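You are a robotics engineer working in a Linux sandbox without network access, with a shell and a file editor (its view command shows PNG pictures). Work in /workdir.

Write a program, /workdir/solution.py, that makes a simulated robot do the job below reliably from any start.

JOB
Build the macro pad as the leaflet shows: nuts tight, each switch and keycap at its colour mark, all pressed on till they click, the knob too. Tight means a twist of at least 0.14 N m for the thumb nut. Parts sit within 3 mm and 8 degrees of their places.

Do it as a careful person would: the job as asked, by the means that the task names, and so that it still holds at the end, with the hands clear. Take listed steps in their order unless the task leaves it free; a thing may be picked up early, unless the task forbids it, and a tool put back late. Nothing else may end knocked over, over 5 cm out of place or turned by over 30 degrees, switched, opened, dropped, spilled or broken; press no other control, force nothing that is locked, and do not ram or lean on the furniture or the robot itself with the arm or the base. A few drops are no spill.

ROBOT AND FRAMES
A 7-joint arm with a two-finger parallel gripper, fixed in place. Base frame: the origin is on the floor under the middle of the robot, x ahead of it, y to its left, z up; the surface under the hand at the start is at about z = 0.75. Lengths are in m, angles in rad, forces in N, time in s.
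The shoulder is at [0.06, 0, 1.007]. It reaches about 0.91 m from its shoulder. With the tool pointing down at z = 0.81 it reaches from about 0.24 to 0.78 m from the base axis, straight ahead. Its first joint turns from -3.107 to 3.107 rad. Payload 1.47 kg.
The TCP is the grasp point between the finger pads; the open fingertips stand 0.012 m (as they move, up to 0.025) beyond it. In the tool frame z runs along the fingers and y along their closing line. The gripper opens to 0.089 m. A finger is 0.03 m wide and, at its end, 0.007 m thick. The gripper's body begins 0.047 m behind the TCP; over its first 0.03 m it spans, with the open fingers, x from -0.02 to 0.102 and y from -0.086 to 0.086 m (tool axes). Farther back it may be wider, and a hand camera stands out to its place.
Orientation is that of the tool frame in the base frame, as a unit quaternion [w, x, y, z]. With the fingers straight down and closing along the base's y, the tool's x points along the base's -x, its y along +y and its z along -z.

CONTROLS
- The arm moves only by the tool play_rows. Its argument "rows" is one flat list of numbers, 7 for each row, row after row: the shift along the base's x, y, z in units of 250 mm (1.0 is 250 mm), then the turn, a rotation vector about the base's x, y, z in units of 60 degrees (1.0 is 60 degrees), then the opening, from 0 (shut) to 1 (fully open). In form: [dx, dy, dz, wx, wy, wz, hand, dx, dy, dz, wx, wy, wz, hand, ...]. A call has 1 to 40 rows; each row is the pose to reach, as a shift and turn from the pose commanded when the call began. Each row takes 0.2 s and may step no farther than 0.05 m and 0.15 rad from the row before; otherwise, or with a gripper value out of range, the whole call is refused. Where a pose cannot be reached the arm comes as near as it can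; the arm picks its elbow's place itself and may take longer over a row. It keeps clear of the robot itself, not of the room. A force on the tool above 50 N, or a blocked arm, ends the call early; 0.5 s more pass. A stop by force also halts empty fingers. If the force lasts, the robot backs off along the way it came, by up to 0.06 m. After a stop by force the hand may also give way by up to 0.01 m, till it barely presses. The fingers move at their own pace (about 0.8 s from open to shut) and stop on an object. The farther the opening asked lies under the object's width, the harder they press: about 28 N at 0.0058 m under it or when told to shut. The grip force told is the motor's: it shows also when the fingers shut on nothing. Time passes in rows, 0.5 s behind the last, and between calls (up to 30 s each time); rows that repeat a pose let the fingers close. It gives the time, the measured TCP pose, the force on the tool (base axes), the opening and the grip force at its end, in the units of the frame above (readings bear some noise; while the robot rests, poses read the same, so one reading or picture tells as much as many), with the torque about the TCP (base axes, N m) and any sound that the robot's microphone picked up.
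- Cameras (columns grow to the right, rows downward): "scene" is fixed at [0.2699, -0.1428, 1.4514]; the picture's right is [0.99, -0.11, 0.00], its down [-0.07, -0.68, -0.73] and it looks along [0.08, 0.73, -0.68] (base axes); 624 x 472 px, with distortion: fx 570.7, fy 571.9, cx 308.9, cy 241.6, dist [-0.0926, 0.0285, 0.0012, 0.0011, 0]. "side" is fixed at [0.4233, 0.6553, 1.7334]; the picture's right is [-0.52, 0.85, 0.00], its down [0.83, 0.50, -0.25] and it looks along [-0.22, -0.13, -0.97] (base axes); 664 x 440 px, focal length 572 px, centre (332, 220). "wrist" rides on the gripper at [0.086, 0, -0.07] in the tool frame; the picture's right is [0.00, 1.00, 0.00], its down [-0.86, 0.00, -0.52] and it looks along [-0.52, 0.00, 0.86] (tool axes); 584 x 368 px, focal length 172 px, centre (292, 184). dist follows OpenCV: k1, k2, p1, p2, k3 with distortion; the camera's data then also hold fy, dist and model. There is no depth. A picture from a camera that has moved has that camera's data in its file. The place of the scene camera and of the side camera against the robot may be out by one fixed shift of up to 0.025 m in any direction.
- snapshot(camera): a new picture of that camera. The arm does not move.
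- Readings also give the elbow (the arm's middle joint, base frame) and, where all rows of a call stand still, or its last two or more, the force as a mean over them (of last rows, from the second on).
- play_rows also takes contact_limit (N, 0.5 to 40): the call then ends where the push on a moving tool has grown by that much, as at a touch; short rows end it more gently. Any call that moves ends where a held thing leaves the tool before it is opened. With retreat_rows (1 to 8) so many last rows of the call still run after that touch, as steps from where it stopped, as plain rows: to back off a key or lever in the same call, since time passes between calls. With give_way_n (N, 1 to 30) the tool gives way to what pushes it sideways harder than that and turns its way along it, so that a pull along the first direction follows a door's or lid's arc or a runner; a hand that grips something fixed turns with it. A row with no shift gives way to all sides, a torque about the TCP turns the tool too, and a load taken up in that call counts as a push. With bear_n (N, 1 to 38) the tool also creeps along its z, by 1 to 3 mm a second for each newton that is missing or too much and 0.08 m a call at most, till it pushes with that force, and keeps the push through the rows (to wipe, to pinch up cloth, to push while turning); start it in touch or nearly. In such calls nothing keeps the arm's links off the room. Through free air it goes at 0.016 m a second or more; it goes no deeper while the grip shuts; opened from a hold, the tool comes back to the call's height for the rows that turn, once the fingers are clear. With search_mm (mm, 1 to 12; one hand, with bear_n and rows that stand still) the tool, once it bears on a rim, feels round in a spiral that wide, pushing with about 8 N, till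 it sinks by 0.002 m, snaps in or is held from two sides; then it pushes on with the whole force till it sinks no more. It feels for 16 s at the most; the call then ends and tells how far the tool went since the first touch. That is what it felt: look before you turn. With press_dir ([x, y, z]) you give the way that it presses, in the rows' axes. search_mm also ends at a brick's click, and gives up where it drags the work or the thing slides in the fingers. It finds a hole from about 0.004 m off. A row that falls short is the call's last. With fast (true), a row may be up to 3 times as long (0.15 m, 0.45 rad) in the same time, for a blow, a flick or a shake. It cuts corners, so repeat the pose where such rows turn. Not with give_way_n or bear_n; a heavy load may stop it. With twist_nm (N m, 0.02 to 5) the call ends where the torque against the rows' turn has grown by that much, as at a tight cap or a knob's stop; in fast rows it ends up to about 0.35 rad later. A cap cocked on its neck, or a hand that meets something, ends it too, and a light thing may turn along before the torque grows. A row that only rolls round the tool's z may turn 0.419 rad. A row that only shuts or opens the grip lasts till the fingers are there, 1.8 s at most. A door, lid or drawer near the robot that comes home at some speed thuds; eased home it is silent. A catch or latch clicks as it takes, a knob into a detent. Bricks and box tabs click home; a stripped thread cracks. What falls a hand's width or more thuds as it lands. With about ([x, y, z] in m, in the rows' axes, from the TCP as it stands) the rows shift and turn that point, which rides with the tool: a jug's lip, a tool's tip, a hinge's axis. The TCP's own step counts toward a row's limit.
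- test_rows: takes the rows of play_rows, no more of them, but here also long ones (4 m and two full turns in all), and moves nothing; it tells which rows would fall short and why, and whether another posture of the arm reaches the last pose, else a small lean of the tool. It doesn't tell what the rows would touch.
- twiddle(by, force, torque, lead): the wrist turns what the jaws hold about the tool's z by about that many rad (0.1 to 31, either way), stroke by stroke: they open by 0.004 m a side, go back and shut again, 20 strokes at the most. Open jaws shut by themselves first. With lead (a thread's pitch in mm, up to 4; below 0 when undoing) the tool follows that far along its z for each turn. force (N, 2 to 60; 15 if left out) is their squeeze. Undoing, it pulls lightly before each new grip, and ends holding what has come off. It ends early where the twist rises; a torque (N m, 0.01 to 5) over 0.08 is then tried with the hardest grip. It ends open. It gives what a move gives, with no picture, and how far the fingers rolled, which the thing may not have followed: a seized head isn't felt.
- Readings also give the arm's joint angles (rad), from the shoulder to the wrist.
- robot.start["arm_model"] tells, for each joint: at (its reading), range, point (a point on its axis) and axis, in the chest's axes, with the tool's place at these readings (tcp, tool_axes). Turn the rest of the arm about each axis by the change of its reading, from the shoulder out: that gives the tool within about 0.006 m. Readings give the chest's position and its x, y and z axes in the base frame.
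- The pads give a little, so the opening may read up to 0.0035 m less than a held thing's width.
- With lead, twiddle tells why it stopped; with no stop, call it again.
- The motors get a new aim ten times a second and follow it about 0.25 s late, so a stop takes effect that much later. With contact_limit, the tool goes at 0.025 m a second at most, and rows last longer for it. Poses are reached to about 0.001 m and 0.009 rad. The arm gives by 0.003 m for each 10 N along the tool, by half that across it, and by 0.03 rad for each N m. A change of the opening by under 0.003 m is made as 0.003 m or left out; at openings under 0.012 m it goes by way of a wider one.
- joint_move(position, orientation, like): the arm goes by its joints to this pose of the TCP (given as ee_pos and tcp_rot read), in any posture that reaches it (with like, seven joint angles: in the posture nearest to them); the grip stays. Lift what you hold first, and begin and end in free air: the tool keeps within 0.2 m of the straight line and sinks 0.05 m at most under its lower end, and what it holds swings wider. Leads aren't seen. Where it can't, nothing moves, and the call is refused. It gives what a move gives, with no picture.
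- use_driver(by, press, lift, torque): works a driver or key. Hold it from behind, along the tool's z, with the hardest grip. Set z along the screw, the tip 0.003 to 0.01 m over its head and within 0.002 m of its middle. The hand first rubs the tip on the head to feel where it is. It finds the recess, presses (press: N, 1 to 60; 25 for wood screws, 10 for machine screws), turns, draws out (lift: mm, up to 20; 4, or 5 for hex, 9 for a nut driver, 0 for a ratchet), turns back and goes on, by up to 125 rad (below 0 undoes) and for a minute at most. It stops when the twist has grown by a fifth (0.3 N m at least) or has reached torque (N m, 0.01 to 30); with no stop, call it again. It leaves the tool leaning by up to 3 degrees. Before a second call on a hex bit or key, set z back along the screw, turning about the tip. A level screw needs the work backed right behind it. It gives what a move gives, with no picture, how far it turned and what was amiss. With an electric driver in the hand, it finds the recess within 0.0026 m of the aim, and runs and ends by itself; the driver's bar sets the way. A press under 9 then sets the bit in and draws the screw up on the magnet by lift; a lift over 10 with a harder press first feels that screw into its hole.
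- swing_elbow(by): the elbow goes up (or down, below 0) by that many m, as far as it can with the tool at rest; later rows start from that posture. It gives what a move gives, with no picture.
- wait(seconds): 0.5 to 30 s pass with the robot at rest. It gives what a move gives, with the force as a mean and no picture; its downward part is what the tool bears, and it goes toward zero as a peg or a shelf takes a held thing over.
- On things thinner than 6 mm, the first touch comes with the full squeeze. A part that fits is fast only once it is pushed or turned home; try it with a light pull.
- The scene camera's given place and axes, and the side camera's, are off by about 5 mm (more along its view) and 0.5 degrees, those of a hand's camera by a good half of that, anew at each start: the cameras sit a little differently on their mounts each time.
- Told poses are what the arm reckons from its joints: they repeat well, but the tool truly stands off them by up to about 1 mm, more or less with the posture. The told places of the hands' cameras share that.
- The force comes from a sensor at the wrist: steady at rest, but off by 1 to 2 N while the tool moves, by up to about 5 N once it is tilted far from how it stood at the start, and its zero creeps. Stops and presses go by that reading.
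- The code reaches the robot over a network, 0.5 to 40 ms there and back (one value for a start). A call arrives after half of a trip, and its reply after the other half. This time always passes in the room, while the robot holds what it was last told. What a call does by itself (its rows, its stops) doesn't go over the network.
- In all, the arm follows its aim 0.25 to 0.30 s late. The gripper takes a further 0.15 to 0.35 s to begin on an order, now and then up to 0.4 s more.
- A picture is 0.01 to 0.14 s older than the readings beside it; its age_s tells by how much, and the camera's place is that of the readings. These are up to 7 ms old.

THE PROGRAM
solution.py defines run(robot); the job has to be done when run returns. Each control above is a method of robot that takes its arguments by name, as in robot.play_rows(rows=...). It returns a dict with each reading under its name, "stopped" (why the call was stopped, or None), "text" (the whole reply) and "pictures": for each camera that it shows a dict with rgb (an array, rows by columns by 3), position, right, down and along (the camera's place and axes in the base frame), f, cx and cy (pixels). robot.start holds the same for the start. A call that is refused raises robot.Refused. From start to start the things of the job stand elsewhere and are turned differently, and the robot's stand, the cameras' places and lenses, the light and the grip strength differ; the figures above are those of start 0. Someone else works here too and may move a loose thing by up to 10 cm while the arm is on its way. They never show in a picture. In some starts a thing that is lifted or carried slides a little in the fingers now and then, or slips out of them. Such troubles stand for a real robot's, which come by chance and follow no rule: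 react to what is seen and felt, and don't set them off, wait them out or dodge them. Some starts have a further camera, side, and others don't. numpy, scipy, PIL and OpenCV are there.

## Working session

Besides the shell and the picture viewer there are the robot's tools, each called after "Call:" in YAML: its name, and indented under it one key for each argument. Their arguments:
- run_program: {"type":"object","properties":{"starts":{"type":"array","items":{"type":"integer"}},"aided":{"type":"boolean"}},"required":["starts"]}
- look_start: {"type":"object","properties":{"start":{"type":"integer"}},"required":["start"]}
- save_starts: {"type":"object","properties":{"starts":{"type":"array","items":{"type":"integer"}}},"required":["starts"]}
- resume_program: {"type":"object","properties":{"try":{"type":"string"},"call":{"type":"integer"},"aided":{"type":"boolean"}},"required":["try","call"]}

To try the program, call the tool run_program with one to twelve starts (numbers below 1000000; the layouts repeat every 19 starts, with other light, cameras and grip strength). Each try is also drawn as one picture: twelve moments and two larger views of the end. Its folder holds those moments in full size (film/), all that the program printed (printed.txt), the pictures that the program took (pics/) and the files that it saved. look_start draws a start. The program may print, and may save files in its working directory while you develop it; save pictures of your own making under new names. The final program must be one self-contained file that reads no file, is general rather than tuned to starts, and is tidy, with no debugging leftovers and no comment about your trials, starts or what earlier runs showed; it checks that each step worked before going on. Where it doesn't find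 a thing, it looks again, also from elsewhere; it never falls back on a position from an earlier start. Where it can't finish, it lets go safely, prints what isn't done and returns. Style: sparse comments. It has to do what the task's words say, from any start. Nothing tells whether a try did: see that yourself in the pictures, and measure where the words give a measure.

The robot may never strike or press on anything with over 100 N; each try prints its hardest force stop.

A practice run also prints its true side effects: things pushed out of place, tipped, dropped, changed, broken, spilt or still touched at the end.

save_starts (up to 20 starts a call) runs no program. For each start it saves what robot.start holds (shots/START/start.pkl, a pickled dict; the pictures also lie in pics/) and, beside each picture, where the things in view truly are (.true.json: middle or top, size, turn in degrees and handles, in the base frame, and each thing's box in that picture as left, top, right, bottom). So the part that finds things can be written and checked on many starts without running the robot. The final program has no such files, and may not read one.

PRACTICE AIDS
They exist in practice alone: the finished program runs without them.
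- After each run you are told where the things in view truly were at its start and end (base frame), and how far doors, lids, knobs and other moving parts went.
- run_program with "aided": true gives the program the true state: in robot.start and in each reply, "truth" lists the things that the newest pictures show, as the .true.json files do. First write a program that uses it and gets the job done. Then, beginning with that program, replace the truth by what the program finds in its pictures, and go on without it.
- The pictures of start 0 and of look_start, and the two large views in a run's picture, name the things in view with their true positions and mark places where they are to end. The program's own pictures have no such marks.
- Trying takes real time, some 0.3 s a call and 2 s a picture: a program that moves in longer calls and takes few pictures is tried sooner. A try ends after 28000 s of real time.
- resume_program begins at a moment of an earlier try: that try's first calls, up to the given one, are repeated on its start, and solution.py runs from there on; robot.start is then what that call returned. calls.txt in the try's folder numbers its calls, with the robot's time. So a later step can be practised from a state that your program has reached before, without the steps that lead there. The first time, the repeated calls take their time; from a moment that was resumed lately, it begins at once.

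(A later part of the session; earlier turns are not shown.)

View /workdir/runs/083_start508/film.png

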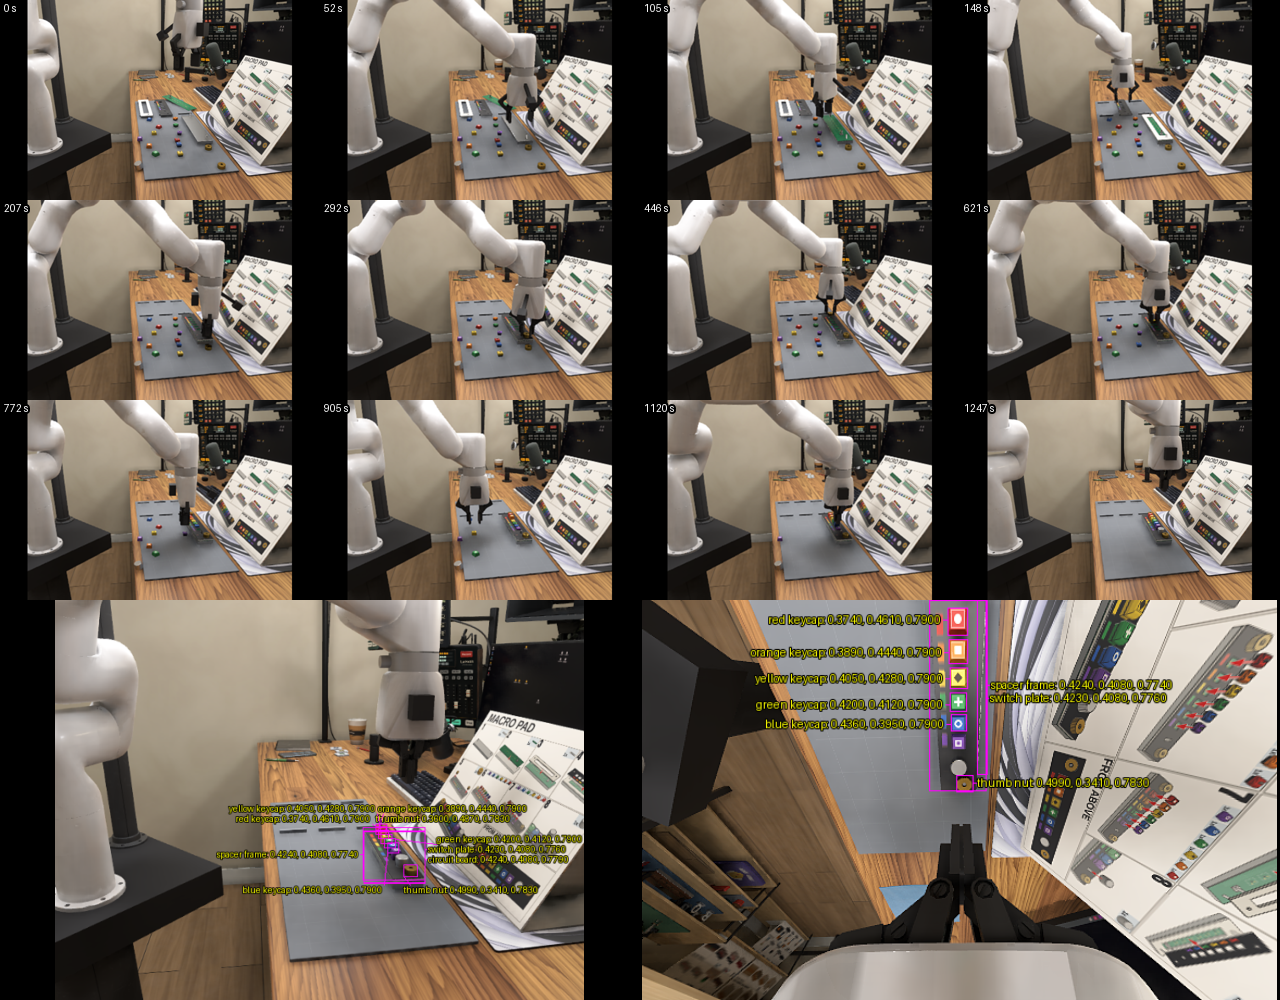

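```bash
cd /workdir && ls runs/083_start508 runs/083_start508/film | head -40; sed -n 1,560p solution.py
```

```text
runs/083_start508:
calls.txt
film
film.png
pics
printed.txt
solution.py

runs/083_start508/film:
00_0s.png
01_52s.png
02_105s.png
03_148s.png
04_207s.png
05_292s.png
06_446s.png
07_621s.png
08_772s.png
09_905s.png
10_1120s.png
11_1247s.png
"""Builds the macro pad: three layers on the base, two nuts, six switches, six keycaps, the knob."""
import copy
from contextlib import suppress

import cv2
import numpy as np
from scipy.optimize import least_squares
from scipy.spatial.transform import Rotation

MM = 0.001
EX, EY, UP = np.eye(3)


# ---------------------------------------------------------------- geometry

def turn(vector):
    return Rotation.from_rotvec(vector).as_matrix()


def rotvec(R):
    return Rotation.from_matrix(R).as_rotvec()


def unit(v):
    return v / np.maximum(np.linalg.norm(v, axis=-1, keepdims=True), 1e-12)


def wrap(angle, period=2 * np.pi):
    return (angle + period / 2) % period - period / 2


def heading(v):
    return float(np.arctan2(v[1], v[0]))


def level(angle):
    return np.array([np.cos(angle), np.sin(angle), 0.0])


def swing(a, b):
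    """The least turn that takes direction a to direction b."""
    axis = np.cross(a, b)
    return turn(unit(axis) * np.arctan2(np.linalg.norm(axis), a @ b))


def pointing_down(yaw, pitch=0.0):
    return turn(UP * yaw) @ np.diag([1.0, -1.0, -1.0]) @ turn(EY * pitch)


class Pose:
    def __init__(self, R, p):
        self.R, self.p = np.array(R, float), np.array(p, float)

    @staticmethod
    def flat(x, y, z, yaw):
        return Pose(turn(UP * yaw), (x, y, z))

    def __matmul__(self, other):
        return Pose(self.R @ other.R, self.at(other.p))

    def inverse(self):
        return Pose(self.R.T, -self.R.T @ self.p)

    def at(self, points):
        return np.asarray(points) @ self.R.T + self.p

    def local(self, points):
        return (np.asarray(points) - self.p) @ self.R

    def shifted(self, by):
        return Pose(self.R, self.p + by)

    def turned_over(self):
        return Pose(self.R @ turn(EX * np.pi), self.p)

    @property
    def yaw(self):
        return heading(self.R[:, 0])

    @property
    def tilt(self):
        return float(np.arccos(np.clip(self.R[2, 2], -1, 1)))


# ---------------------------------------------------------------- pictures

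CAMERA_IN_TOOL = Pose([[0, -0.8556, -0.5176], [1, 0, 0], [0, -0.5176, 0.8556]], (0.0863, 0, -0.0691))
FINGER_HALF, FINGER_THICK = 15.5 * MM, 7.3 * MM


def tip_depth(opening):
    """How far the fingertips stand beyond the TCP; they swing on an arc."""
    return float(np.sqrt(0.053 ** 2 - (opening / 2 - 0.0095) ** 2) - 0.0277)


def box_corners(xs, ys, zs):
    return np.array([(x, y, z) for x in xs for y in ys for z in zs], float)


def lookup(image, uv):
    flat = np.ascontiguousarray(uv, np.float32).reshape(-1, 2)
    n = len(flat)
    grid = np.zeros((-(-n // 512) * 512, 2), np.float32)
    grid[:n] = flat
    out = cv2.remap(image, grid.reshape(-1, 512, 2), None, cv2.INTER_LINEAR)
    return out.reshape(len(grid), -1)[:n].reshape(uv.shape[:-1] + image.shape[2:])


class View:
    """A picture with its camera. `free` marks the pixels that the gripper doesn't hide."""

    def __init__(self, picture, opening=None):
        self.raw = np.asarray(picture["rgb"], np.float32)
        u, _, vt = np.linalg.svd(np.array([picture["right"], picture["down"], picture["along"]], float).T)
        self.told = self.camera = Pose(u @ vt, picture["position"])
        self.tool = self.told @ CAMERA_IN_TOOL.inverse()
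        self.f = np.array([picture["f"], picture.get("fy", picture["f"])])
        self.centre = np.array([picture["cx"], picture["cy"]]) - 0.5
        self.k = np.asarray(picture.get("dist", [0, 0]), float)[:2]
        self.opening = opening
        self.rgb = self.raw
        self.free = np.ones(self.raw.shape[:2], np.float32)
        self.free[:2] = self.free[-2:] = self.free[:, :2] = self.free[:, -2:] = 0
        self.cache = {}

    def project(self, points):
        d = self.camera.local(points)
        xy = d[..., :2] / np.maximum(d[..., 2:], 1e-3)
        if self.k.any():
            r2 = np.minimum((xy ** 2).sum(-1, keepdims=True), 1.5)
            xy = xy * (1 + self.k[0] * r2 + self.k[1] * r2 ** 2)
        return np.where(d[..., 2:] > 0.01, xy * self.f + self.centre, -999.0)

    def rays(self, uv):
        xy = (np.asarray(uv) - self.centre) / self.f
        return unit(np.concatenate([xy, np.ones_like(xy[..., :1])], -1) @ self.camera.R.T)

    def hide(self, points, margin=2):
        uv = self.project(points)
        hull = cv2.convexHull(np.round(uv[uv[:, 0] != -999]).astype(np.int32))
        if hull is not None:
            cv2.fillConvexPoly(self.free, hull, 0)
            if margin:
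                cv2.polylines(self.free, [hull], True, 0, 2 * margin + 1)

    def without(self, things):
        view = copy.copy(self)
        view.free = self.free.copy()
        for points in things:
            view.hide(points, 1)
        return view

    def hide_gripper(self, margin=3):
        half, tip = self.opening / 2, tip_depth(self.opening)
        self.free[318:] = 0
        for s in (-1, 1):
            pad = box_corners((-0.015, 0.015), (s * half, s * (half + 0.007)), (tip - 0.04, tip))
            heel = box_corners((-0.013, 0.013), (s * half, s * (half + 0.013)), (tip - 0.055, tip - 0.017))
            link = np.r_[box_corners((-0.017, 0.017), (s * (half + 0.002), s * (half + 0.02)), (tip - 0.037,)),
                         box_corners((-0.017, 0.017), (s * 0.012, s * (half * 0.7 + 0.052)), (-0.047,))]
            for solid in (pad, heel, link):
                self.hide(self.tool.at(solid), margin)

    def from_above(self, points):
        uv = self.project(points)
        return lookup(self.rgb, uv), lookup(self.free, uv) > 0.99


def plane_grid(frame, xs, ys, step):
    gx, gy = np.meshgrid(np.arange(xs[0], xs[1], step), np.arange(ys[0], ys[1], step))
    return frame.at(np.dstack([gx, gy, np.zeros_like(gx)]))


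def ramp(value, low, high):
    return np.clip((value - low) / (high - low), 0, 1)


def hue_sat(rgb):
    hsv = cv2.cvtColor(np.ascontiguousarray(rgb, np.float32), cv2.COLOR_RGB2HSV)
    return hsv[..., 0], hsv[..., 1], hsv[..., 2]


def bar_kernel(size, length, width, yaw, step, centre=(0, 0)):
    axis = (np.arange(size) - size // 2) * step
    gx, gy = np.meshgrid(axis, axis)
    a, b = gx * np.cos(yaw) + gy * np.sin(yaw), gy * np.cos(yaw) - gx * np.sin(yaw)
    inside = ramp(length / 2 - abs(a - centre[0]), -step / 2, step / 2) * ramp(width / 2 - abs(b - centre[1]), -step / 2, step / 2)
    return inside.astype(np.float32)


def correlate(image, kernel):
    return cv2.filter2D(np.asarray(image, np.float32), -1, kernel, borderType=cv2.BORDER_CONSTANT)


MAT_SIZE = (0.659, 0.259, 0.006)


def find_mat(views, z):
    """The grey mat on the wooden desk, roughly. Its frame has y pointing away from the robot."""
    step = 0.008
    grid = plane_grid(Pose.flat(0, 0, z, 0), (-1.1, 1.1), (-1.1, 1.1), step)
    grey, wood = np.zeros((2,) + grid.shape[:2], np.float32)
    for view in views:
        rgb, seen = view.from_above(grid)
        hue, sat, value = hue_sat(rgb)
        light = value / np.median(view.rgb.max(2))
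        wood += seen * ramp(sat, 0.35, 0.5) * (abs(hue - 26) < 14) * ramp(light, 0.4, 0.8)
        grey += seen * ramp(sat, 0.27, 0.15) * ramp(light, 0.35, 0.55) * ramp(value, 215, 185)
    reach = np.linalg.norm(grid[..., :2], axis=2)
    best = (-np.inf, None)
    for yaw in np.radians(np.arange(0, 180, 2.5)):
        inner = bar_kernel(111, *MAT_SIZE[:2], yaw, step)
        ring = bar_kernel(111, MAT_SIZE[0] + 0.12, MAT_SIZE[1] + 0.04, yaw, step) - inner
        score = correlate(grey - wood, inner / inner.sum()) + 0.6 * correlate(wood - grey, ring / ring.sum())
        score[(reach < 0.25) | (reach > 0.8)] = -np.inf
        spot = np.unravel_index(score.argmax(), score.shape)
        if score[spot] > best[0]:
            away = np.cross(UP, level(yaw)) @ grid[spot] > 0
            best = (score[spot], Pose.flat(*grid[spot], yaw if away else yaw - np.pi))
    return best[1]


# ---------------------------------------------------------------- fitting edge models to pictures

class Shape:
    """Points along a solid's edges, with the edge direction and the two faces that meet there.
    Outline points weigh 1, creases `crease`; `rim` marks the outline of the coloured body."""

    FIELDS = ("points", "along", "face_a", "face_b", "length", "crease", "rim")

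    def __init__(self, rows):
        self.rows = rows
        for name, column in zip(self.FIELDS, zip(*rows)):
            setattr(self, name, np.array(column, np.float32))
        self.depth_a = (self.points * self.face_a).sum(1)
        self.depth_b = (self.points * self.face_b).sum(1)

    def __add__(self, other):
        return Shape(self.rows + other.rows)

    def lowered(self, by):
        return Shape([(row[0] - by * UP, *row[1:]) for row in self.rows])

    def crosswise(self):
        return Shape([row for row in self.rows if abs(row[1][0]) < 0.7])

    def seen(self, view, R, p):
        """For a batch of poses: pixel, image normal and weight of each point, and whether it is outline."""
        R, p = np.asarray(R, np.float32), np.asarray(p, np.float32)
        offset = p - view.camera.p.astype(np.float32)
        eye = -np.einsum("hji,hj->hi", R, offset)
        a, b = eye @ self.face_a.T > self.depth_a, eye @ self.face_b.T > self.depth_b
        camera = view.camera.R.astype(np.float32)
        into = (camera.T @ R).transpose(1, 0, 2)
        X = into @ self.points.T + (offset @ camera).T[..., None]
        T = into @ self.along.T
        depth = np.maximum(X[2], 0.01)
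        x, y = X[0] / depth, X[1] / depth
        tx, ty = T[0] - x * T[2], T[1] - y * T[2]
        size = np.sqrt(tx * tx + ty * ty) + 1e-6
        uv = np.stack([x, y], -1) * np.float32(view.f[0]) + view.centre.astype(np.float32)
        outline = a ^ b
        weight = (outline + (a & b) * self.crease) * self.length * np.minimum(size, 1) * (X[2] > 0.02)
        return uv, np.stack([ty / size, -tx / size], -1), weight, outline


def edge_rows(start, end, face_a, face_b, spacing, crease, rim):
    length = np.linalg.norm(end - start)
    n = max(1, round(length / spacing))
    return [(start + (end - start) * (i + 0.5) / n, (end - start) / length, face_a, face_b, length / n / MM, crease, rim) for i in range(n)]


def rect(x, y, z, at=(0, 0)):
    return (np.array([(-x, -y, 2 * z), (x, -y, 2 * z), (x, y, 2 * z), (-x, y, 2 * z)]) / 2 + (*at, 0)) * MM


def circle(diameter, z, at=(0, 0), sides=20):
    return np.array([level(2 * np.pi * i / sides) * diameter / 2 + (*at, z) for i in range(sides)]) * MM


def cross(length, width, z):
    arm = np.array([(length, -width, 2 * z), (length, width, 2 * z), (width, width, 2 * z)]) / 2 * MM
    return np.concatenate([arm @ turn(UP * np.pi / 2 * i).T for i in range(4)])


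def loft(rings, spacing, crease=0.0, rim=0.0, foot=True):
    """A solid through level rings, from the bottom up."""
    spacing, k, rows = spacing * MM, len(rings[0]), []
    walls = [unit(np.cross(np.roll(low, -1, 0) - low, high - low)) for low, high in zip(rings, rings[1:])]
    faces = [np.tile(-UP, (k, 1))] + walls + [np.tile(UP, (k, 1))]
    for j, ring in enumerate(rings):
        for i in range(k):
            if j or foot:
                rows += edge_rows(ring[i], ring[(i + 1) % k], faces[j][i], faces[j + 1][i], spacing, crease, rim)
            if j and rings[j][0, 2] - rings[j - 1][0, 2] > 2.5 * MM:
                rows += edge_rows(rings[j - 1][i], ring[i], faces[j][i - 1], faces[j][i], spacing, crease * (k == 4) / 2, rim)
    return Shape(rows)


def decal(ring, spacing, face=UP):
    return Shape([row for a, b in zip(ring, np.roll(ring, -1, 0)) for row in edge_rows(a, b, face, 0 * face, spacing * MM, 0, 0)])


CHANNELS = np.array([(0.33, 0.34, 0.33), (0.6, -0.6, 0), (0.35, 0.35, -0.7)], np.float32)
FAINT = 0.02


def gradients(view, blur):
    image = cv2.GaussianBlur(view.rgb @ CHANNELS.T, (0, 0), blur)
    gx, gy = (cv2.Sobel(image, -1, *order, ksize=1, scale=0.5) for order in ((1, 0), (0, 1)))
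    return gx, gy, cv2.GaussianBlur(image[..., 0], (0, 0), 5)[..., None] + 30


def edge_field(view, blur):
    """Edge direction (as a double angle), its length rising to 1 with the contrast."""
    if ("field", blur) not in view.cache:
        gx, gy, light = gradients(view, max(0.7, blur * 0.6))
        tensor = np.dstack([(gx * gx).sum(2), (gy * gy).sum(2), (gx * gy).sum(2)]) / light ** 2
        xx, yy, xy = cv2.GaussianBlur(tensor, (0, 0), blur * 0.7).transpose(2, 0, 1)
        power = xx + yy
        peak = cv2.dilate(power, np.ones((2 * int(blur + 1) + 1,) * 2))
        view.cache["field", blur] = np.dstack([xx - yy, 2 * xy]) / (np.sqrt(power * peak) + (FAINT / blur) ** 2)[..., None]
    return view.cache["field", blur]


def agreement(shape, views, R, p, blur=1.0, colour=None):
    """How well each pose of a batch explains the pictures: about 0 for chance, near 1 for a fit."""
    total, weights, wanted = np.zeros((3, len(p)))
    tint, rims = np.zeros((2, len(p)))
    for view in views:
        uv, normal, weight, outline = shape.seen(view, R, p)
        wanted += weight.sum(1)
        weight = weight * lookup(view.free, uv)
        field = lookup(edge_field(view, blur), uv)
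        nx, ny = normal[..., 0], normal[..., 1]
        total += (weight * (field[..., 0] * (nx * nx - ny * ny) + field[..., 1] * 2 * nx * ny)).sum(1)
        weights += weight.sum(1)
        if colour:
            outward = uv - view.project(p)[:, None].astype(np.float32)
            step = normal * (np.sign((outward * normal).sum(-1)) * (1.2 + 0.6 * blur))[..., None]
            share, rim = colour_share(view, colour), weight * outline * shape.rim
            tint += (rim * (lookup(share, uv - step) - lookup(share, uv + step))).sum(1)
            rims += rim.sum(1)
    cover = np.minimum(1, weights / np.maximum(0.3 * wanted, 1e-6))
    edges = total / np.maximum(weights, 1e-6)
    return cover * ((edges + tint / np.maximum(rims, 1e-6)) / 2 if colour else edges)


def score(shape, views, pose, colour=None):
    return float(agreement(shape, views, pose.R[None], pose.p[None], colour=colour)[0])


def evolve(shape, views, R, p, spread, colour=None, allowed=None, axes=np.eye(3), rounds=8, keep=24, brood=10):
    """Random search from the given poses. `spread` is the first step along and about `axes`."""
    rng = np.random.default_rng(0)
    for i in range(rounds + 1):
        blur = 2.0 if i < rounds / 2 else 1.0
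        scores = np.concatenate([agreement(shape, views, R[j:j + 500], p[j:j + 500], blur, colour) for j in range(0, len(p), 500)])
        if allowed:
            scores = scores - allowed(R, p)
        best = np.argsort(-scores)[:keep if i < rounds - 2 else keep // 3]
        if i == rounds:
            return [Pose(R[j], p[j]) for j in best]
        R, p = np.repeat(R[best], brood, 0), np.repeat(p[best], brood, 0)
        steps = rng.normal(size=(len(p), 6)) * spread * 0.8 ** i * rng.uniform(0.2, 1, (len(p), 1))
        steps[::brood] = 0
        R, p = turn(steps[:, 3:] @ axes.T) @ R, p + steps[:, :3] @ axes.T


def edge_offsets(shape, view, pose, reach):
    """For each visible model point: where it is, its image normal, how far off the picture's edge lies, and a weight."""
    uv, normal, weight, _ = (a[0] for a in shape.seen(view, pose.R[None], pose.p[None]))
    use = (weight > 0) & (lookup(view.free, uv + 2 * normal) > 0.99) & (lookup(view.free, uv - 2 * normal) > 0.99)
    if use.sum() < 3:
        return np.zeros((0, 3)), np.zeros((0, 2)), np.zeros(0), np.zeros(0)
    uv, normal, weight = uv[use], normal[use], weight[use]
    offsets = np.arange(-reach - 0.5, reach + 0.6, 0.5, dtype=np.float32)
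    if "gradients" not in view.cache:
        view.cache["gradients"] = gradients(view, 0.6)
    gx, gy, light = view.cache["gradients"]
    slope = 0
    for aside in (-1, 0, 1):
        at = (uv + aside * normal[:, ::-1] * (1, -1))[:, None] + offsets[:, None] * normal[:, None]
        at = at.astype(np.float32)
        slope = slope + sum(cv2.remap(g, at, None, cv2.INTER_CUBIC) * normal[:, i, None, None] for i, g in enumerate((gx, gy))) / 3
    strength = np.linalg.norm(slope, axis=2) / lookup(light, uv)
    mid = strength[:, 1:-1]
    peaks = mid * (mid >= strength[:, :-2]) * (mid >= strength[:, 2:]) * np.exp(-0.5 * (offsets[1:-1] / reach) ** 2)
    i, k = np.arange(len(uv)), peaks.argmax(1) + 1
    left, top, right = strength[i, k - 1], strength[i, k], strength[i, k + 1]
    offset = offsets[k] + 0.25 * (left - right) / np.minimum(left - 2 * top + right, -1e-6)
    weight = weight * (peaks.max(1) > 0) * top ** 2 / (top ** 2 + (1.5 * FAINT) ** 2)
    return pose.at(shape.points[use]), normal, np.clip(offset, -reach - 1, reach + 1), weight


def refine(shape, views, pose, freedom, axes=np.eye(3), reaches=(3, 2, 2, 1.5, 1.5)):
    """Least-squares fit to the edges. `freedom` is the prior spread along and about `axes`."""
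    freedom, moved = np.asarray(freedom, float), np.zeros(6)
    for reach in reaches:
        rows, targets, weights = [], [], []
        for view in views:
            X, normal, offset, weight = edge_offsets(shape, view, pose, reach)
            flows = [np.broadcast_to(a, X.shape) for a in axes.T] + [np.cross(a, X - pose.p) for a in axes.T]
            here = view.project(X)
            rows.append(np.array([((view.project(X + 1e-5 * f) - here) * normal).sum(1) / 1e-5 for f in flows]).T * freedom)
            targets.append(offset)
            weights.append(weight)
        J, y, w = np.concatenate(rows), np.concatenate(targets), np.concatenate(weights)
        step = np.zeros(6)
        for width in (reach, reach / 2, reach / 3):
            robust = w / (1 + ((y - J @ step) / width) ** 2) ** 2
            step = np.linalg.solve((J.T * robust) @ J + np.eye(6), (J.T * robust) @ y - moved)
        moved += step
        step = step * freedom
        pose = Pose(turn(axes @ step[3:]) @ pose.R, pose.p + axes @ step[:3])
    return pose


FREE = np.array([0.01, 0.01, 0.01, 0.3, 0.3, 0.3])
FLAT = FREE * (1, 1, 0, 0, 0, 1)

COLOURS = ("red", "orange", "yellow", "green", "blue", "purple")
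# hue, its tolerance, and the saturation at which a pixel begins to count and counts fully
TINTS = {"red": (3, 11, 0.2, 0.45), "orange": (24, 7, 0.48, 0.66), "yellow": (47, 9, 0.25, 0.5), "green": (127, 22, 0.12, 0.3),
         "blue": (220, 20, 0.17, 0.38), "purple": (273, 22, 0.15, 0.33), "brass": (40, 8, 0.4, 0.62), "board": (143, 18, 0.12, 0.3)}


def colour_share(view, colour):
    if colour not in view.cache:
        if "hsv" not in view.cache:
            view.cache["hsv"] = hue_sat(cv2.GaussianBlur(view.rgb, (0, 0), 0.6))
        hue, sat, value = view.cache["hsv"]
        centre, width, low, high = TINTS[colour]
        share = ramp(abs(wrap(hue - centre, 360)), width * 1.2, width * 0.5) * ramp(sat, low, high) * ramp(value, 15, 30)
        view.cache[colour] = share.astype(np.float32)
    return view.cache[colour]


# ---------------------------------------------------------------- the hand camera's true mount

def finger_shape(opening):
    half, tip, rows = opening / 2, tip_depth(opening), []
    lines = (((15.8, 3, -2), (15.8, 6, -2)), ((15.8, 7, -4), (15.8, 7, -16)), ((11, 0.2, -1), (-11, 0.2, -1)), ((-14.3, 0.2, -6), (-14.4, 0.2, -30)))
    for s in (-1, 1):
        for line in lines:
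            ends = [np.array([x * MM, s * (half + y * MM), tip + z * MM]) for x, y, z in line]
            rows += edge_rows(*ends, EX, 0 * EX, 0.7 * MM, 0, 0)
    return Shape(rows)


def tracks(views, frame):
    """Pairs of pixels that show the same spot of the desk in two pictures."""
    step, pairs = 0.001, []
    xs, ys = (-0.5, 0.5), (-0.2, 0.3)
    grid = plane_grid(frame, xs, ys, step)
    flats = []
    for view in views:
        rgb, seen = view.from_above(grid)
        seen &= np.linalg.norm(grid[..., :2] - view.camera.p[:2], axis=2) < 0.27
        grey = np.log(rgb.mean(2) + 20)
        detail = np.clip(128 + 250 * (grey - cv2.GaussianBlur(grey, (0, 0), 4)), 0, 255).astype(np.uint8)
        flats.append((detail, cv2.erode(seen.astype(np.uint8), np.ones((21, 21)))))
    for i, (a, a_seen) in enumerate(flats):
        for j, (b, b_seen) in enumerate(flats[:i]):
            corners = cv2.goodFeaturesToTrack(a, 150, 0.03, 7, mask=a_seen & b_seen, blockSize=7)
            if corners is None:
                continue
            there, ok, error = cv2.calcOpticalFlowPyrLK(a, b, corners, None, winSize=(15, 15), maxLevel=2)
            back = cv2.calcOpticalFlowPyrLK(b, a, there, None, winSize=(15, 15), maxLevel=2)[0]
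            good = (ok[:, 0] > 0) & (error[:, 0] < 14) & (np.linalg.norm(back - corners, axis=2)[:, 0] < 0.3)
            good &= np.linalg.norm(there - corners, axis=2)[:, 0] < 14
            spots = [frame.at(np.c_[uv[good, 0] * step + (xs[0], ys[0]), np.zeros(good.sum())]) for uv in (corners, there)]
            pairs.append((i, j, views[i].project(spots[0]), views[j].project(spots[1])))
    return pairs


def calibrate(views, finger_views, frame):
    """The camera's true pose in its told frame: the turn from desk texture, the shift mostly from the fingers."""
    pairs = tracks(views, frame)
    mount = Pose(np.eye(3), np.zeros(3))
    for reach in (0, 10, 6, 3, 2, 1.5):
        marks = []
        for view in finger_views if reach else ():
            view.camera = view.told @ mount
            X, normal, offset, weight = edge_offsets(finger_shape(view.opening), view, view.tool, reach)
            marks.append((view, X, normal, (view.project(X) * normal).sum(1) + offset, np.sqrt(weight)))

        def misfit(x):
            trial = Pose(turn(x[3:]), x[:3])
            for view in list(views) + list(finger_views):
                view.camera = view.told @ trial
            out = [x / (0.02, 0.02, 0.02, 0.04, 0.04, 0.04) * (1 if reach else (50, 50, 50, 1, 1, 1))]
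            for i, j, a, b in pairs:
                a, b, base = views[i].rays(a), views[j].rays(b), views[j].camera.p - views[i].camera.p
                lever = np.sqrt((np.cross(base, a) ** 2).sum(1) + (np.cross(base, b) ** 2).sum(1))
                out.append(np.cross(a, b) @ base / lever * views[i].f[0])
            for view, X, normal, wanted, weight in marks:
                out.append(((view.project(X) * normal).sum(1) - wanted) * weight / 2)
            return np.concatenate(out)

        x = least_squares(misfit, np.r_[mount.p, rotvec(mount.R)], loss="cauchy", f_scale=max(0.25, reach / 5), x_scale=0.001).x
        mount = Pose(turn(x[3:]), x[:3])
    return mount


# ---------------------------------------------------------------- the parts (drawn in mm)

LENGTH, WIDTH = 232 * MM, 54 * MM
HOLES = np.array([(-101, 8, 0), (101, 8, 0)]) * MM
HALF_TURN = Pose.flat(0, 0, 0, np.pi)
PITCH = 22.5
KEYS = [-72.5 + PITCH * i for i in range(6)]
SHAFT, MARKS = 72, -18
# heights over the underside of the base
BASE_TOP, PLATE_TOP, STUD_TOP, SHAFT_TOP = 14, 22, 29.4, 33


class Kind:
    """A small part, with its frame at its middle. The fingertips stay `floor` over its foot;
    `blocks` (x, y, top, half length, half width, rounding) cover it as seen from above."""

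    def __init__(self, name, colour, shape, height, width, square, floor, blocks, underside=None):
        self.name, self.colour, self.square = name, colour, square
        self.height, self.width, self.floor = height * MM, width * MM, floor * MM
        self.shape, self.underside = shape.lowered(self.height / 2), (underside or shape).lowered(self.height / 2)
        self.hull = self.shape.points[::3].astype(float)
        self.blocks = np.array(blocks) * MM - (0, 0, self.height / 2, 0, 0, 0)

    def looks(self, pose):
        return self.underside if pose.tilt > 1.9 else self.shape


def keycap(colour):
    top = 10.9
    legends = {"red": [circle(6.8, top, sides=12)], "orange": [rect(6.6, 6.6, top)], "yellow": [circle(8.6, top, sides=4)],
               "green": [cross(9.6, 2.4, top)], "blue": [circle(9, top, sides=12), circle(4, top, sides=8)],
               "purple": [rect(8.6, 8.6, top), rect(4.4, 4.4, top)]}
    shape = loft([rect(17.5, 17.5, 0), rect(17.5, 17.5, 4.3), rect(13.4, 13.4, top)], 2.5, 0.3, 1)
    shape = sum((decal(ring, 2) for ring in legends[colour]), shape)
    return Kind(colour + " keycap", colour, shape, top, 18, True, 0.8, [(0, 0, top, 9, 9, 0)])


def switch(colour):
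    foot = rect(13.6, 13.6, 0)
    body = [row for a, b in zip(foot, np.roll(foot, -1, 0)) for row in edge_rows(a, b, unit(unit(a + b) - 0.3 * UP), 0 * UP, 2.5 * MM, 0, 0)]
    housing = [rect(15.5, 15.5, 4.8), rect(15.5, 15.5, 9.7), rect(12.6, 12.6, 11.6)]
    shape = loft(housing, 2.5, 0.3, 1) + Shape(body) + decal(cross(4.1, 1.3, 15.4), 2)
    underside = loft(housing, 2.5, 0.3, 1, foot=False) + loft([rect(13, 13, 0), rect(14, 14, 1.5), rect(14, 14, 4.8)], 2.5, 0.25)
    return Kind(colour + " switch", colour, shape, 15.4, 15.6, True, 5.6, [(0, 0, 11.6, 7.8, 7.8, 0), (0, 0, 15.4, 0, 0, 2.5)], underside)


KEYCAPS, SWITCHES = {c: keycap(c) for c in COLOURS}, {c: switch(c) for c in COLOURS}
NUT = Kind("thumb nut", "brass", loft([circle(21.5, 0), circle(21.5, 10.6)], 3, 0.7, 1)
           + decal(circle(6.3, 10.6, sides=12), 2) + decal(circle(6.3, 0, sides=12), 2, -UP), 10.6, 21.6, False, 2, [(0, 0, 10.6, 0, 0, 11)])
# the knob's side mirrors what it stands on, so its top counts twice
KNOB = Kind("knob", None, loft([circle(22, 0), circle(22, 15), circle(20.3, 16)], 3, 0.7, 0) + decal(circle(21.4, 16), 3),
            16, 22, False, 5, [(0, 0, 16, 0, 0, 11)])
BORE = decal(circle(7.3, 8, sides=12), 2)
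```

Call:
run_program:
  starts: [510,511,512,513,514,515,516]

```text
start 510: the program ran to its end; ended at 1166 s after 752 calls; force stops 0; side effects: none; picture: runs/084_start510/film.png
truly, at the start (base frame, m): circuit board middle [0.111, 0.779, 0.771], turned 104.0 degrees; spacer frame middle [0.012, 0.578, 0.766], turned -45.0 degrees; switch plate middle [0.078, 0.63, 0.765], turned 140.0 degrees; thumb nut middle [0.5, 0.411, 0.76], turned 41.0 degrees; thumb nut middle [0.479, 0.355, 0.761], turned -45.0 degrees; red key switch middle [0.3, 0.407, 0.764], turned -45.0 degrees; orange key switch middle [0.177, 0.524, 0.764], turned -19.0 degrees; yellow key switch middle [0.412, 0.377, 0.764], turned 178.0 degrees; green key switch middle [0.203, 0.456, 0.764], turned 170.0 degrees; blue key switch middle [0.336, 0.371, 0.764], turned -45.0 degrees; purple key switch middle [0.265, 0.442, 0.764], turned -45.0 degrees; red keycap middle [0.145, 0.421, 0.761], turned 52.0 degrees; orange keycap middle [0.275, 0.286, 0.761], turned 143.0 degrees; yellow keycap middle [0.162, 0.371, 0.761], turned 76.0 degrees; green keycap middle [0.319, 0.302, 0.761], turned 28.0 degrees; blue keycap middle [0.102, 0.436, 0.761], turned 47.0 degrees
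truly, at the end (base frame, m): circuit board middle [0.316, 0.514, 0.779], turned -45.0 degrees; spacer frame middle [0.317, 0.513, 0.774], turned -45.0 degrees; switch plate middle [0.317, 0.514, 0.776], turned -45.0 degrees; thumb nut middle [0.251, 0.591, 0.783], turned 135.0 degrees; thumb nut middle [0.394, 0.448, 0.783], turned 38.0 degrees; red key switch middle [0.266, 0.565, 0.78], turned -45.0 degrees; orange key switch middle [0.282, 0.549, 0.78], turned 135.0 degrees; yellow key switch middle [0.298, 0.533, 0.78], turned -135.0 degrees; green key switch middle [0.314, 0.517, 0.78], turned 135.0 degrees; blue key switch middle [0.33, 0.501, 0.78], turned -45.0 degrees; purple key switch middle [0.346, 0.485, 0.78], turned -45.0 degrees; red keycap middle [0.266, 0.565, 0.79], turned 46.0 degrees; orange keycap middle [0.282, 0.549, 0.79], turned 135.0 degrees; yellow keycap middle [0.298, 0.533, 0.79], turned 45.0 degrees; green keycap middle [0.314, 0.517, 0.79], turned 135.0 degrees; blue keycap middle [0.33, 0.501, 0.79], turned 45.0 degrees
The macro pad is built.

start 511: the program ran to its end; ended at 1190 s after 774 calls; force stops 0; side effects: none; picture: runs/084_start511/film.png
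truly, at the start (base frame, m): circuit board middle [0.201, 0.605, 0.769], turned -143.0 degrees; spacer frame middle [0.083, 0.437, 0.766], turned -45.0 degrees; switch plate middle [0.144, 0.498, 0.765], turned -45.0 degrees; thumb nut middle [0.486, 0.24, 0.761], turned 70.0 degrees; thumb nut middle [0.571, 0.24, 0.761], turned -134.0 degrees; red key switch middle [0.387, 0.284, 0.764], turned 53.0 degrees; orange key switch middle [0.269, 0.415, 0.764], turned -169.0 degrees; yellow key switch middle [0.426, 0.206, 0.764], turned -169.0 degrees; green key switch middle [0.333, 0.33, 0.764], turned -19.0 degrees; blue key switch middle [0.373, 0.247, 0.764], turned -57.0 degrees; purple key switch middle [0.321, 0.266, 0.764], turned -21.0 degrees; red keycap middle [0.207, 0.279, 0.761], turned 123.0 degrees; orange keycap middle [0.338, 0.165, 0.761], turned -156.0 degrees; yellow keycap middle [0.243, 0.212, 0.76], turned -156.0 degrees; green keycap middle [0.4, 0.099, 0.761], turned 121.0 degrees; blue keycap middle [0.229, 0.33, 0.761], turned -162.0 degrees
truly, at the end (base frame, m): circuit board middle [0.388, 0.374, 0.779], turned -45.0 degrees; spacer frame middle [0.389, 0.373, 0.774], turned -45.0 degrees; switch plate middle [0.387, 0.373, 0.776], turned -45.0 degrees; thumb nut middle [0.465, 0.307, 0.783], turned 141.0 degrees; thumb nut middle [0.322, 0.45, 0.783], turned 89.0 degrees; red key switch middle [0.337, 0.424, 0.78], turned -135.0 degrees; orange key switch middle [0.352, 0.408, 0.78], turned -45.0 degrees; yellow key switch middle [0.368, 0.392, 0.78], turned -135.0 degrees; green key switch middle [0.384, 0.376, 0.78], turned 45.0 degrees; blue key switch middle [0.4, 0.36, 0.78], turned -45.0 degrees; purple key switch middle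 [0.416, 0.344, 0.78], turned 46.0 degrees; red keycap middle [0.337, 0.424, 0.79], turned 135.0 degrees; orange keycap middle [0.352, 0.408, 0.79], turned -136.0 degrees; yellow keycap middle [0.368, 0.392, 0.79], turned -135.0 degrees; green keycap middle [0.384, 0.376, 0.79], turned -45.0 degrees; blue keycap middle [0.4, 0.36, 0.79], turned -45.0 degrees
The macro pad is built.

start 512: the program ran to its end; ended at 1309 s after 803 calls; force stops 0; side effects: none; picture: runs/084_start512/film.png
truly, at the start (base frame, m): circuit board middle [0.212, 0.81, 0.773], turned 149.0 degrees; spacer frame middle [0.154, 0.649, 0.766], turned -45.0 degrees; switch plate middle [0.22, 0.703, 0.765], turned -47.0 degrees; thumb nut middle [0.578, 0.468, 0.761], turned -45.0 degrees; thumb nut middle [0.64, 0.479, 0.761], turned 50.0 degrees; red key switch middle [0.459, 0.463, 0.764], turned -52.0 degrees; orange key switch middle [0.322, 0.564, 0.764], turned 20.0 degrees; yellow key switch middle [0.512, 0.407, 0.764], turned -45.0 degrees; green key switch middle [0.385, 0.564, 0.764], turned 135.0 degrees; blue key switch middle [0.47, 0.395, 0.764], turned -83.0 degrees; purple key switch middle [0.406, 0.513, 0.764], turned -45.0 degrees; red keycap middle [0.322, 0.489, 0.761], turned -125.0 degrees; orange keycap middle [0.428, 0.393, 0.761], turned -45.0 degrees; yellow keycap middle [0.332, 0.439, 0.761], turned 173.0 degrees; green keycap middle [0.463, 0.357, 0.761], turned -45.0 degrees; blue keycap middle [0.27, 0.499, 0.761], turned 75.0 degrees
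truly, at the end (base frame, m): circuit board middle [0.458, 0.588, 0.779], turned -45.0 degrees; spacer frame middle [0.458, 0.586, 0.774], turned -45.0 degrees; switch plate middle [0.458, 0.587, 0.776], turned -45.0 degrees; thumb nut middle [0.536, 0.521, 0.783], turned -55.0 degrees; thumb nut middle [0.393, 0.664, 0.783], turned 64.0 degrees; red key switch middle [0.407, 0.638, 0.78], turned -45.0 degrees; orange key switch middle [0.423, 0.622, 0.78], turned 45.0 degrees; yellow key switch middle [0.439, 0.606, 0.78], turned 45.0 degrees; green key switch middle [0.455, 0.59, 0.78], turned 135.0 degrees; blue key switch middle [0.471, 0.574, 0.78], turned -45.0 degrees; purple key switch middle [0.487, 0.559, 0.78], turned 135.0 degrees; red keycap middle [0.407, 0.638, 0.79], turned 46.0 degrees; orange keycap middle [0.423, 0.622, 0.79], turned -45.0 degrees; yellow keycap middle [0.439, 0.606, 0.79], turned -135.0 degrees; green keycap middle [0.455, 0.59, 0.79], turned -45.0 degrees; blue keycap middle [0.471, 0.574, 0.79], turned -135.0 degrees
The macro pad is built.

start 513: the program ran to its end; ended at 1297 s after 827 calls; force stops 0; side effects: none; picture: runs/084_start513/film.png
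truly, at the start (base frame, m): circuit board middle [0.084, 0.786, 0.774], turned -50.0 degrees; spacer frame middle [0.01, 0.687, 0.763], turned 132.0 degrees; switch plate middle [0.109, 0.675, 0.765], turned -45.0 degrees; thumb nut middle [0.467, 0.409, 0.761], turned 160.0 degrees; thumb nut middle [0.547, 0.437, 0.76], turned 124.0 degrees; red key switch middle [0.336, 0.442, 0.764], turned -45.0 degrees; orange key switch middle [0.2, 0.568, 0.764], turned 44.0 degrees; yellow key switch middle [0.426, 0.386, 0.764], turned 155.0 degrees; green key switch middle [0.301, 0.525, 0.764], turned 54.0 degrees; blue key switch middle [0.371, 0.407, 0.764], turned -45.0 degrees; purple key switch middle [0.336, 0.493, 0.764], turned 35.0 degrees; red keycap middle [0.23, 0.43, 0.761], turned -146.0 degrees; orange keycap middle [0.34, 0.374, 0.761], turned -175.0 degrees; yellow keycap middle [0.228, 0.359, 0.759], turned 158.0 degrees; green keycap middle [0.321, 0.267, 0.759], turned -67.0 degrees; blue keycap middle [0.242, 0.504, 0.761], turned -131.0 degrees
truly, at the end (base frame, m): circuit board middle [0.353, 0.551, 0.779], turned -46.0 degrees; spacer frame middle [0.353, 0.551, 0.774], turned -45.0 degrees; switch plate middle [0.353, 0.551, 0.776], turned -45.0 degrees; thumb nut middle [0.429, 0.485, 0.783], turned -112.0 degrees; thumb nut middle [0.288, 0.629, 0.783], turned 178.0 degrees; red key switch middle [0.303, 0.603, 0.78], turned -45.0 degrees; orange key switch middle [0.319, 0.587, 0.78], turned 135.0 degrees; yellow key switch middle [0.334, 0.57, 0.78], turned -46.0 degrees; green key switch middle [0.35, 0.554, 0.78], turned 135.0 degrees; blue key switch middle [0.366, 0.538, 0.78], turned 134.0 degrees; purple key switch middle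 [0.382, 0.522, 0.78], turned 135.0 degrees; red keycap middle [0.303, 0.603, 0.79], turned -136.0 degrees; orange keycap middle [0.319, 0.587, 0.79], turned -135.0 degrees; yellow keycap middle [0.334, 0.57, 0.79], turned -45.0 degrees; green keycap middle [0.35, 0.554, 0.79], turned 135.0 degrees; blue keycap middle [0.366, 0.538, 0.79], turned -135.0 degrees
The macro pad is built.

start 514: the program ran to its end; ended at 1286 s after 821 calls; force stops 0; side effects: none; picture: runs/084_start514/film.png
truly, at the start (base frame, m): circuit board middle [0.253, 0.667, 0.773], turned 143.0 degrees; spacer frame middle [0.225, 0.579, 0.766], turned -45.0 degrees; switch plate middle [0.21, 0.674, 0.764], turned 134.0 degrees; thumb nut middle [0.649, 0.398, 0.761], turned -45.0 degrees; thumb nut middle [0.66, 0.31, 0.761], turned -51.0 degrees; red key switch middle [0.525, 0.418, 0.764], turned -123.0 degrees; orange key switch middle [0.374, 0.561, 0.764], turned 92.0 degrees; yellow key switch middle [0.583, 0.336, 0.764], turned -45.0 degrees; green key switch middle [0.425, 0.477, 0.764], turned 47.0 degrees; blue key switch middle [0.548, 0.325, 0.764], turned 151.0 degrees; purple key switch middle [0.477, 0.442, 0.764], turned -45.0 degrees; red keycap middle [0.385, 0.455, 0.761], turned -152.0 degrees; orange keycap middle [0.474, 0.287, 0.761], turned 3.0 degrees; yellow keycap middle [0.438, 0.407, 0.761], turned 30.0 degrees; green keycap middle [0.534, 0.287, 0.761], turned -45.0 degrees; blue keycap middle [0.334, 0.434, 0.761], turned -17.0 degrees
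truly, at the end (base frame, m): circuit board middle [0.53, 0.514, 0.779], turned -45.0 degrees; spacer frame middle [0.53, 0.514, 0.774], turned -45.0 degrees; switch plate middle [0.53, 0.514, 0.776], turned -45.0 degrees; thumb nut middle [0.607, 0.448, 0.783], turned 24.0 degrees; thumb nut middle [0.463, 0.591, 0.783], turned 36.0 degrees; red key switch middle [0.479, 0.565, 0.78], turned -46.0 degrees; orange key switch middle [0.495, 0.549, 0.78], turned 135.0 degrees; yellow key switch middle [0.511, 0.533, 0.78], turned -45.0 degrees; green key switch middle [0.527, 0.517, 0.78], turned 45.0 degrees; blue key switch middle [0.543, 0.501, 0.78], turned -45.0 degrees; purple key switch middle [0.559, 0.485, 0.78], turned -45.0 degrees; red keycap middle [0.479, 0.565, 0.79], turned -45.0 degrees; orange keycap middle [0.495, 0.549, 0.79], turned 45.0 degrees; yellow keycap middle [0.511, 0.533, 0.79], turned 45.0 degrees; green keycap middle [0.527, 0.517, 0.79], turned 44.0 degrees; blue keycap middle [0.543, 0.501, 0.79], turned 135.0 degrees
The macro pad is built.

start 515: the program ran to its end; ended at 1221 s after 773 calls; force stops 0; side effects: none; picture: runs/084_start515/film.png
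truly, at the start (base frame, m): circuit board middle [0.185, 0.764, 0.77], turned 7.0 degrees; spacer frame middle [0.13, 0.563, 0.763], turned -45.0 degrees; switch plate middle [0.145, 0.64, 0.765], turned -45.0 degrees; thumb nut middle [0.527, 0.449, 0.76], turned 148.0 degrees; thumb nut middle [0.484, 0.325, 0.761], turned -116.0 degrees; red key switch middle [0.371, 0.407, 0.764], turned -45.0 degrees; orange key switch middle [0.265, 0.466, 0.764], turned 137.0 degrees; yellow key switch middle [0.442, 0.336, 0.764], turned -45.0 degrees; green key switch middle [0.3, 0.477, 0.764], turned -45.0 degrees; blue key switch middle [0.406, 0.371, 0.764], turned -45.0 degrees; purple key switch middle [0.322, 0.421, 0.764], turned 83.0 degrees; red keycap middle [0.247, 0.384, 0.761], turned -64.0 degrees; orange keycap middle [0.299, 0.299, 0.761], turned 161.0 degrees; yellow keycap middle [0.286, 0.393, 0.761], turned -45.0 degrees; green keycap middle [0.377, 0.311, 0.761], turned 172.0 degrees; blue keycap middle [0.151, 0.437, 0.759], turned 174.0 degrees
truly, at the end (base frame, m): circuit board middle [0.388, 0.516, 0.779], turned -46.0 degrees; spacer frame middle [0.388, 0.515, 0.774], turned -46.0 degrees; switch plate middle [0.388, 0.516, 0.776], turned -46.0 degrees; thumb nut middle [0.323, 0.593, 0.783], turned -116.0 degrees; thumb nut middle [0.464, 0.449, 0.783], turned 50.0 degrees; red key switch middle [0.338, 0.568, 0.78], turned 134.0 degrees; orange key switch middle [0.354, 0.551, 0.78], turned -136.0 degrees; yellow key switch middle [0.37, 0.535, 0.78], turned -46.0 degrees; green key switch middle [0.385, 0.519, 0.78], turned -46.0 degrees; blue key switch middle [0.401, 0.503, 0.78], turned -46.0 degrees; purple key switch middle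 [0.417, 0.487, 0.78], turned 134.0 degrees; red keycap middle [0.338, 0.568, 0.79], turned 44.0 degrees; orange keycap middle [0.354, 0.551, 0.79], turned 134.0 degrees; yellow keycap middle [0.37, 0.535, 0.79], turned -46.0 degrees; green keycap middle [0.385, 0.519, 0.79], turned -46.0 degrees; blue keycap middle [0.401, 0.503, 0.79], turned 135.0 degrees
The macro pad is built.

start 516: the program ran to its end; ended at 1203 s after 786 calls; force stops 0; side effects: none; picture: runs/084_start516/film.png
truly, at the start (base frame, m): circuit board middle [0.027, 0.651, 0.775], turned -66.0 degrees; spacer frame middle [0.013, 0.508, 0.766], turned -45.0 degrees; switch plate middle [0.074, 0.569, 0.765], turned -45.0 degrees; thumb nut middle [0.455, 0.282, 0.761], turned -144.0 degrees; thumb nut middle [0.501, 0.272, 0.761], turned -132.0 degrees; red key switch middle [0.294, 0.354, 0.764], turned -12.0 degrees; orange key switch middle [0.21, 0.448, 0.764], turned 80.0 degrees; yellow key switch middle [0.392, 0.304, 0.764], turned 142.0 degrees; green key switch middle [0.23, 0.407, 0.764], turned -45.0 degrees; blue key switch middle [0.318, 0.325, 0.764], turned 80.0 degrees; purple key switch middle [0.229, 0.351, 0.764], turned -29.0 degrees; red keycap middle [0.18, 0.357, 0.761], turned -45.0 degrees; orange keycap middle [0.286, 0.251, 0.761], turned -45.0 degrees; yellow keycap middle [0.161, 0.292, 0.76], turned -136.0 degrees; green keycap middle [0.299, 0.168, 0.761], turned -44.0 degrees; blue keycap middle [0.097, 0.348, 0.759], turned -94.0 degrees
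truly, at the end (base frame, m): circuit board middle [0.317, 0.444, 0.779], turned -45.0 degrees; spacer frame middle [0.317, 0.445, 0.774], turned -46.0 degrees; switch plate middle [0.317, 0.445, 0.776], turned -45.0 degrees; thumb nut middle [0.394, 0.379, 0.783], turned -70.0 degrees; thumb nut middle [0.252, 0.523, 0.783], turned -31.0 degrees; red key switch middle [0.266, 0.497, 0.78], turned 134.0 degrees; orange key switch middle [0.282, 0.481, 0.78], turned 44.0 degrees; yellow key switch middle [0.298, 0.465, 0.78], turned 135.0 degrees; green key switch middle [0.314, 0.448, 0.78], turned -46.0 degrees; blue key switch middle [0.329, 0.432, 0.78], turned -135.0 degrees; purple key switch middle [0.345, 0.416, 0.78], turned -46.0 degrees; red keycap middle [0.266, 0.497, 0.79], turned 44.0 degrees; orange keycap middle [0.282, 0.481, 0.79], turned -46.0 degrees; yellow keycap middle [0.298, 0.465, 0.79], turned -135.0 degrees; green keycap middle [0.314, 0.448, 0.79], turned -46.0 degrees; blue keycap middle [0.329, 0.432, 0.79], turned 44.0 degrees
The macro pad is built.
```

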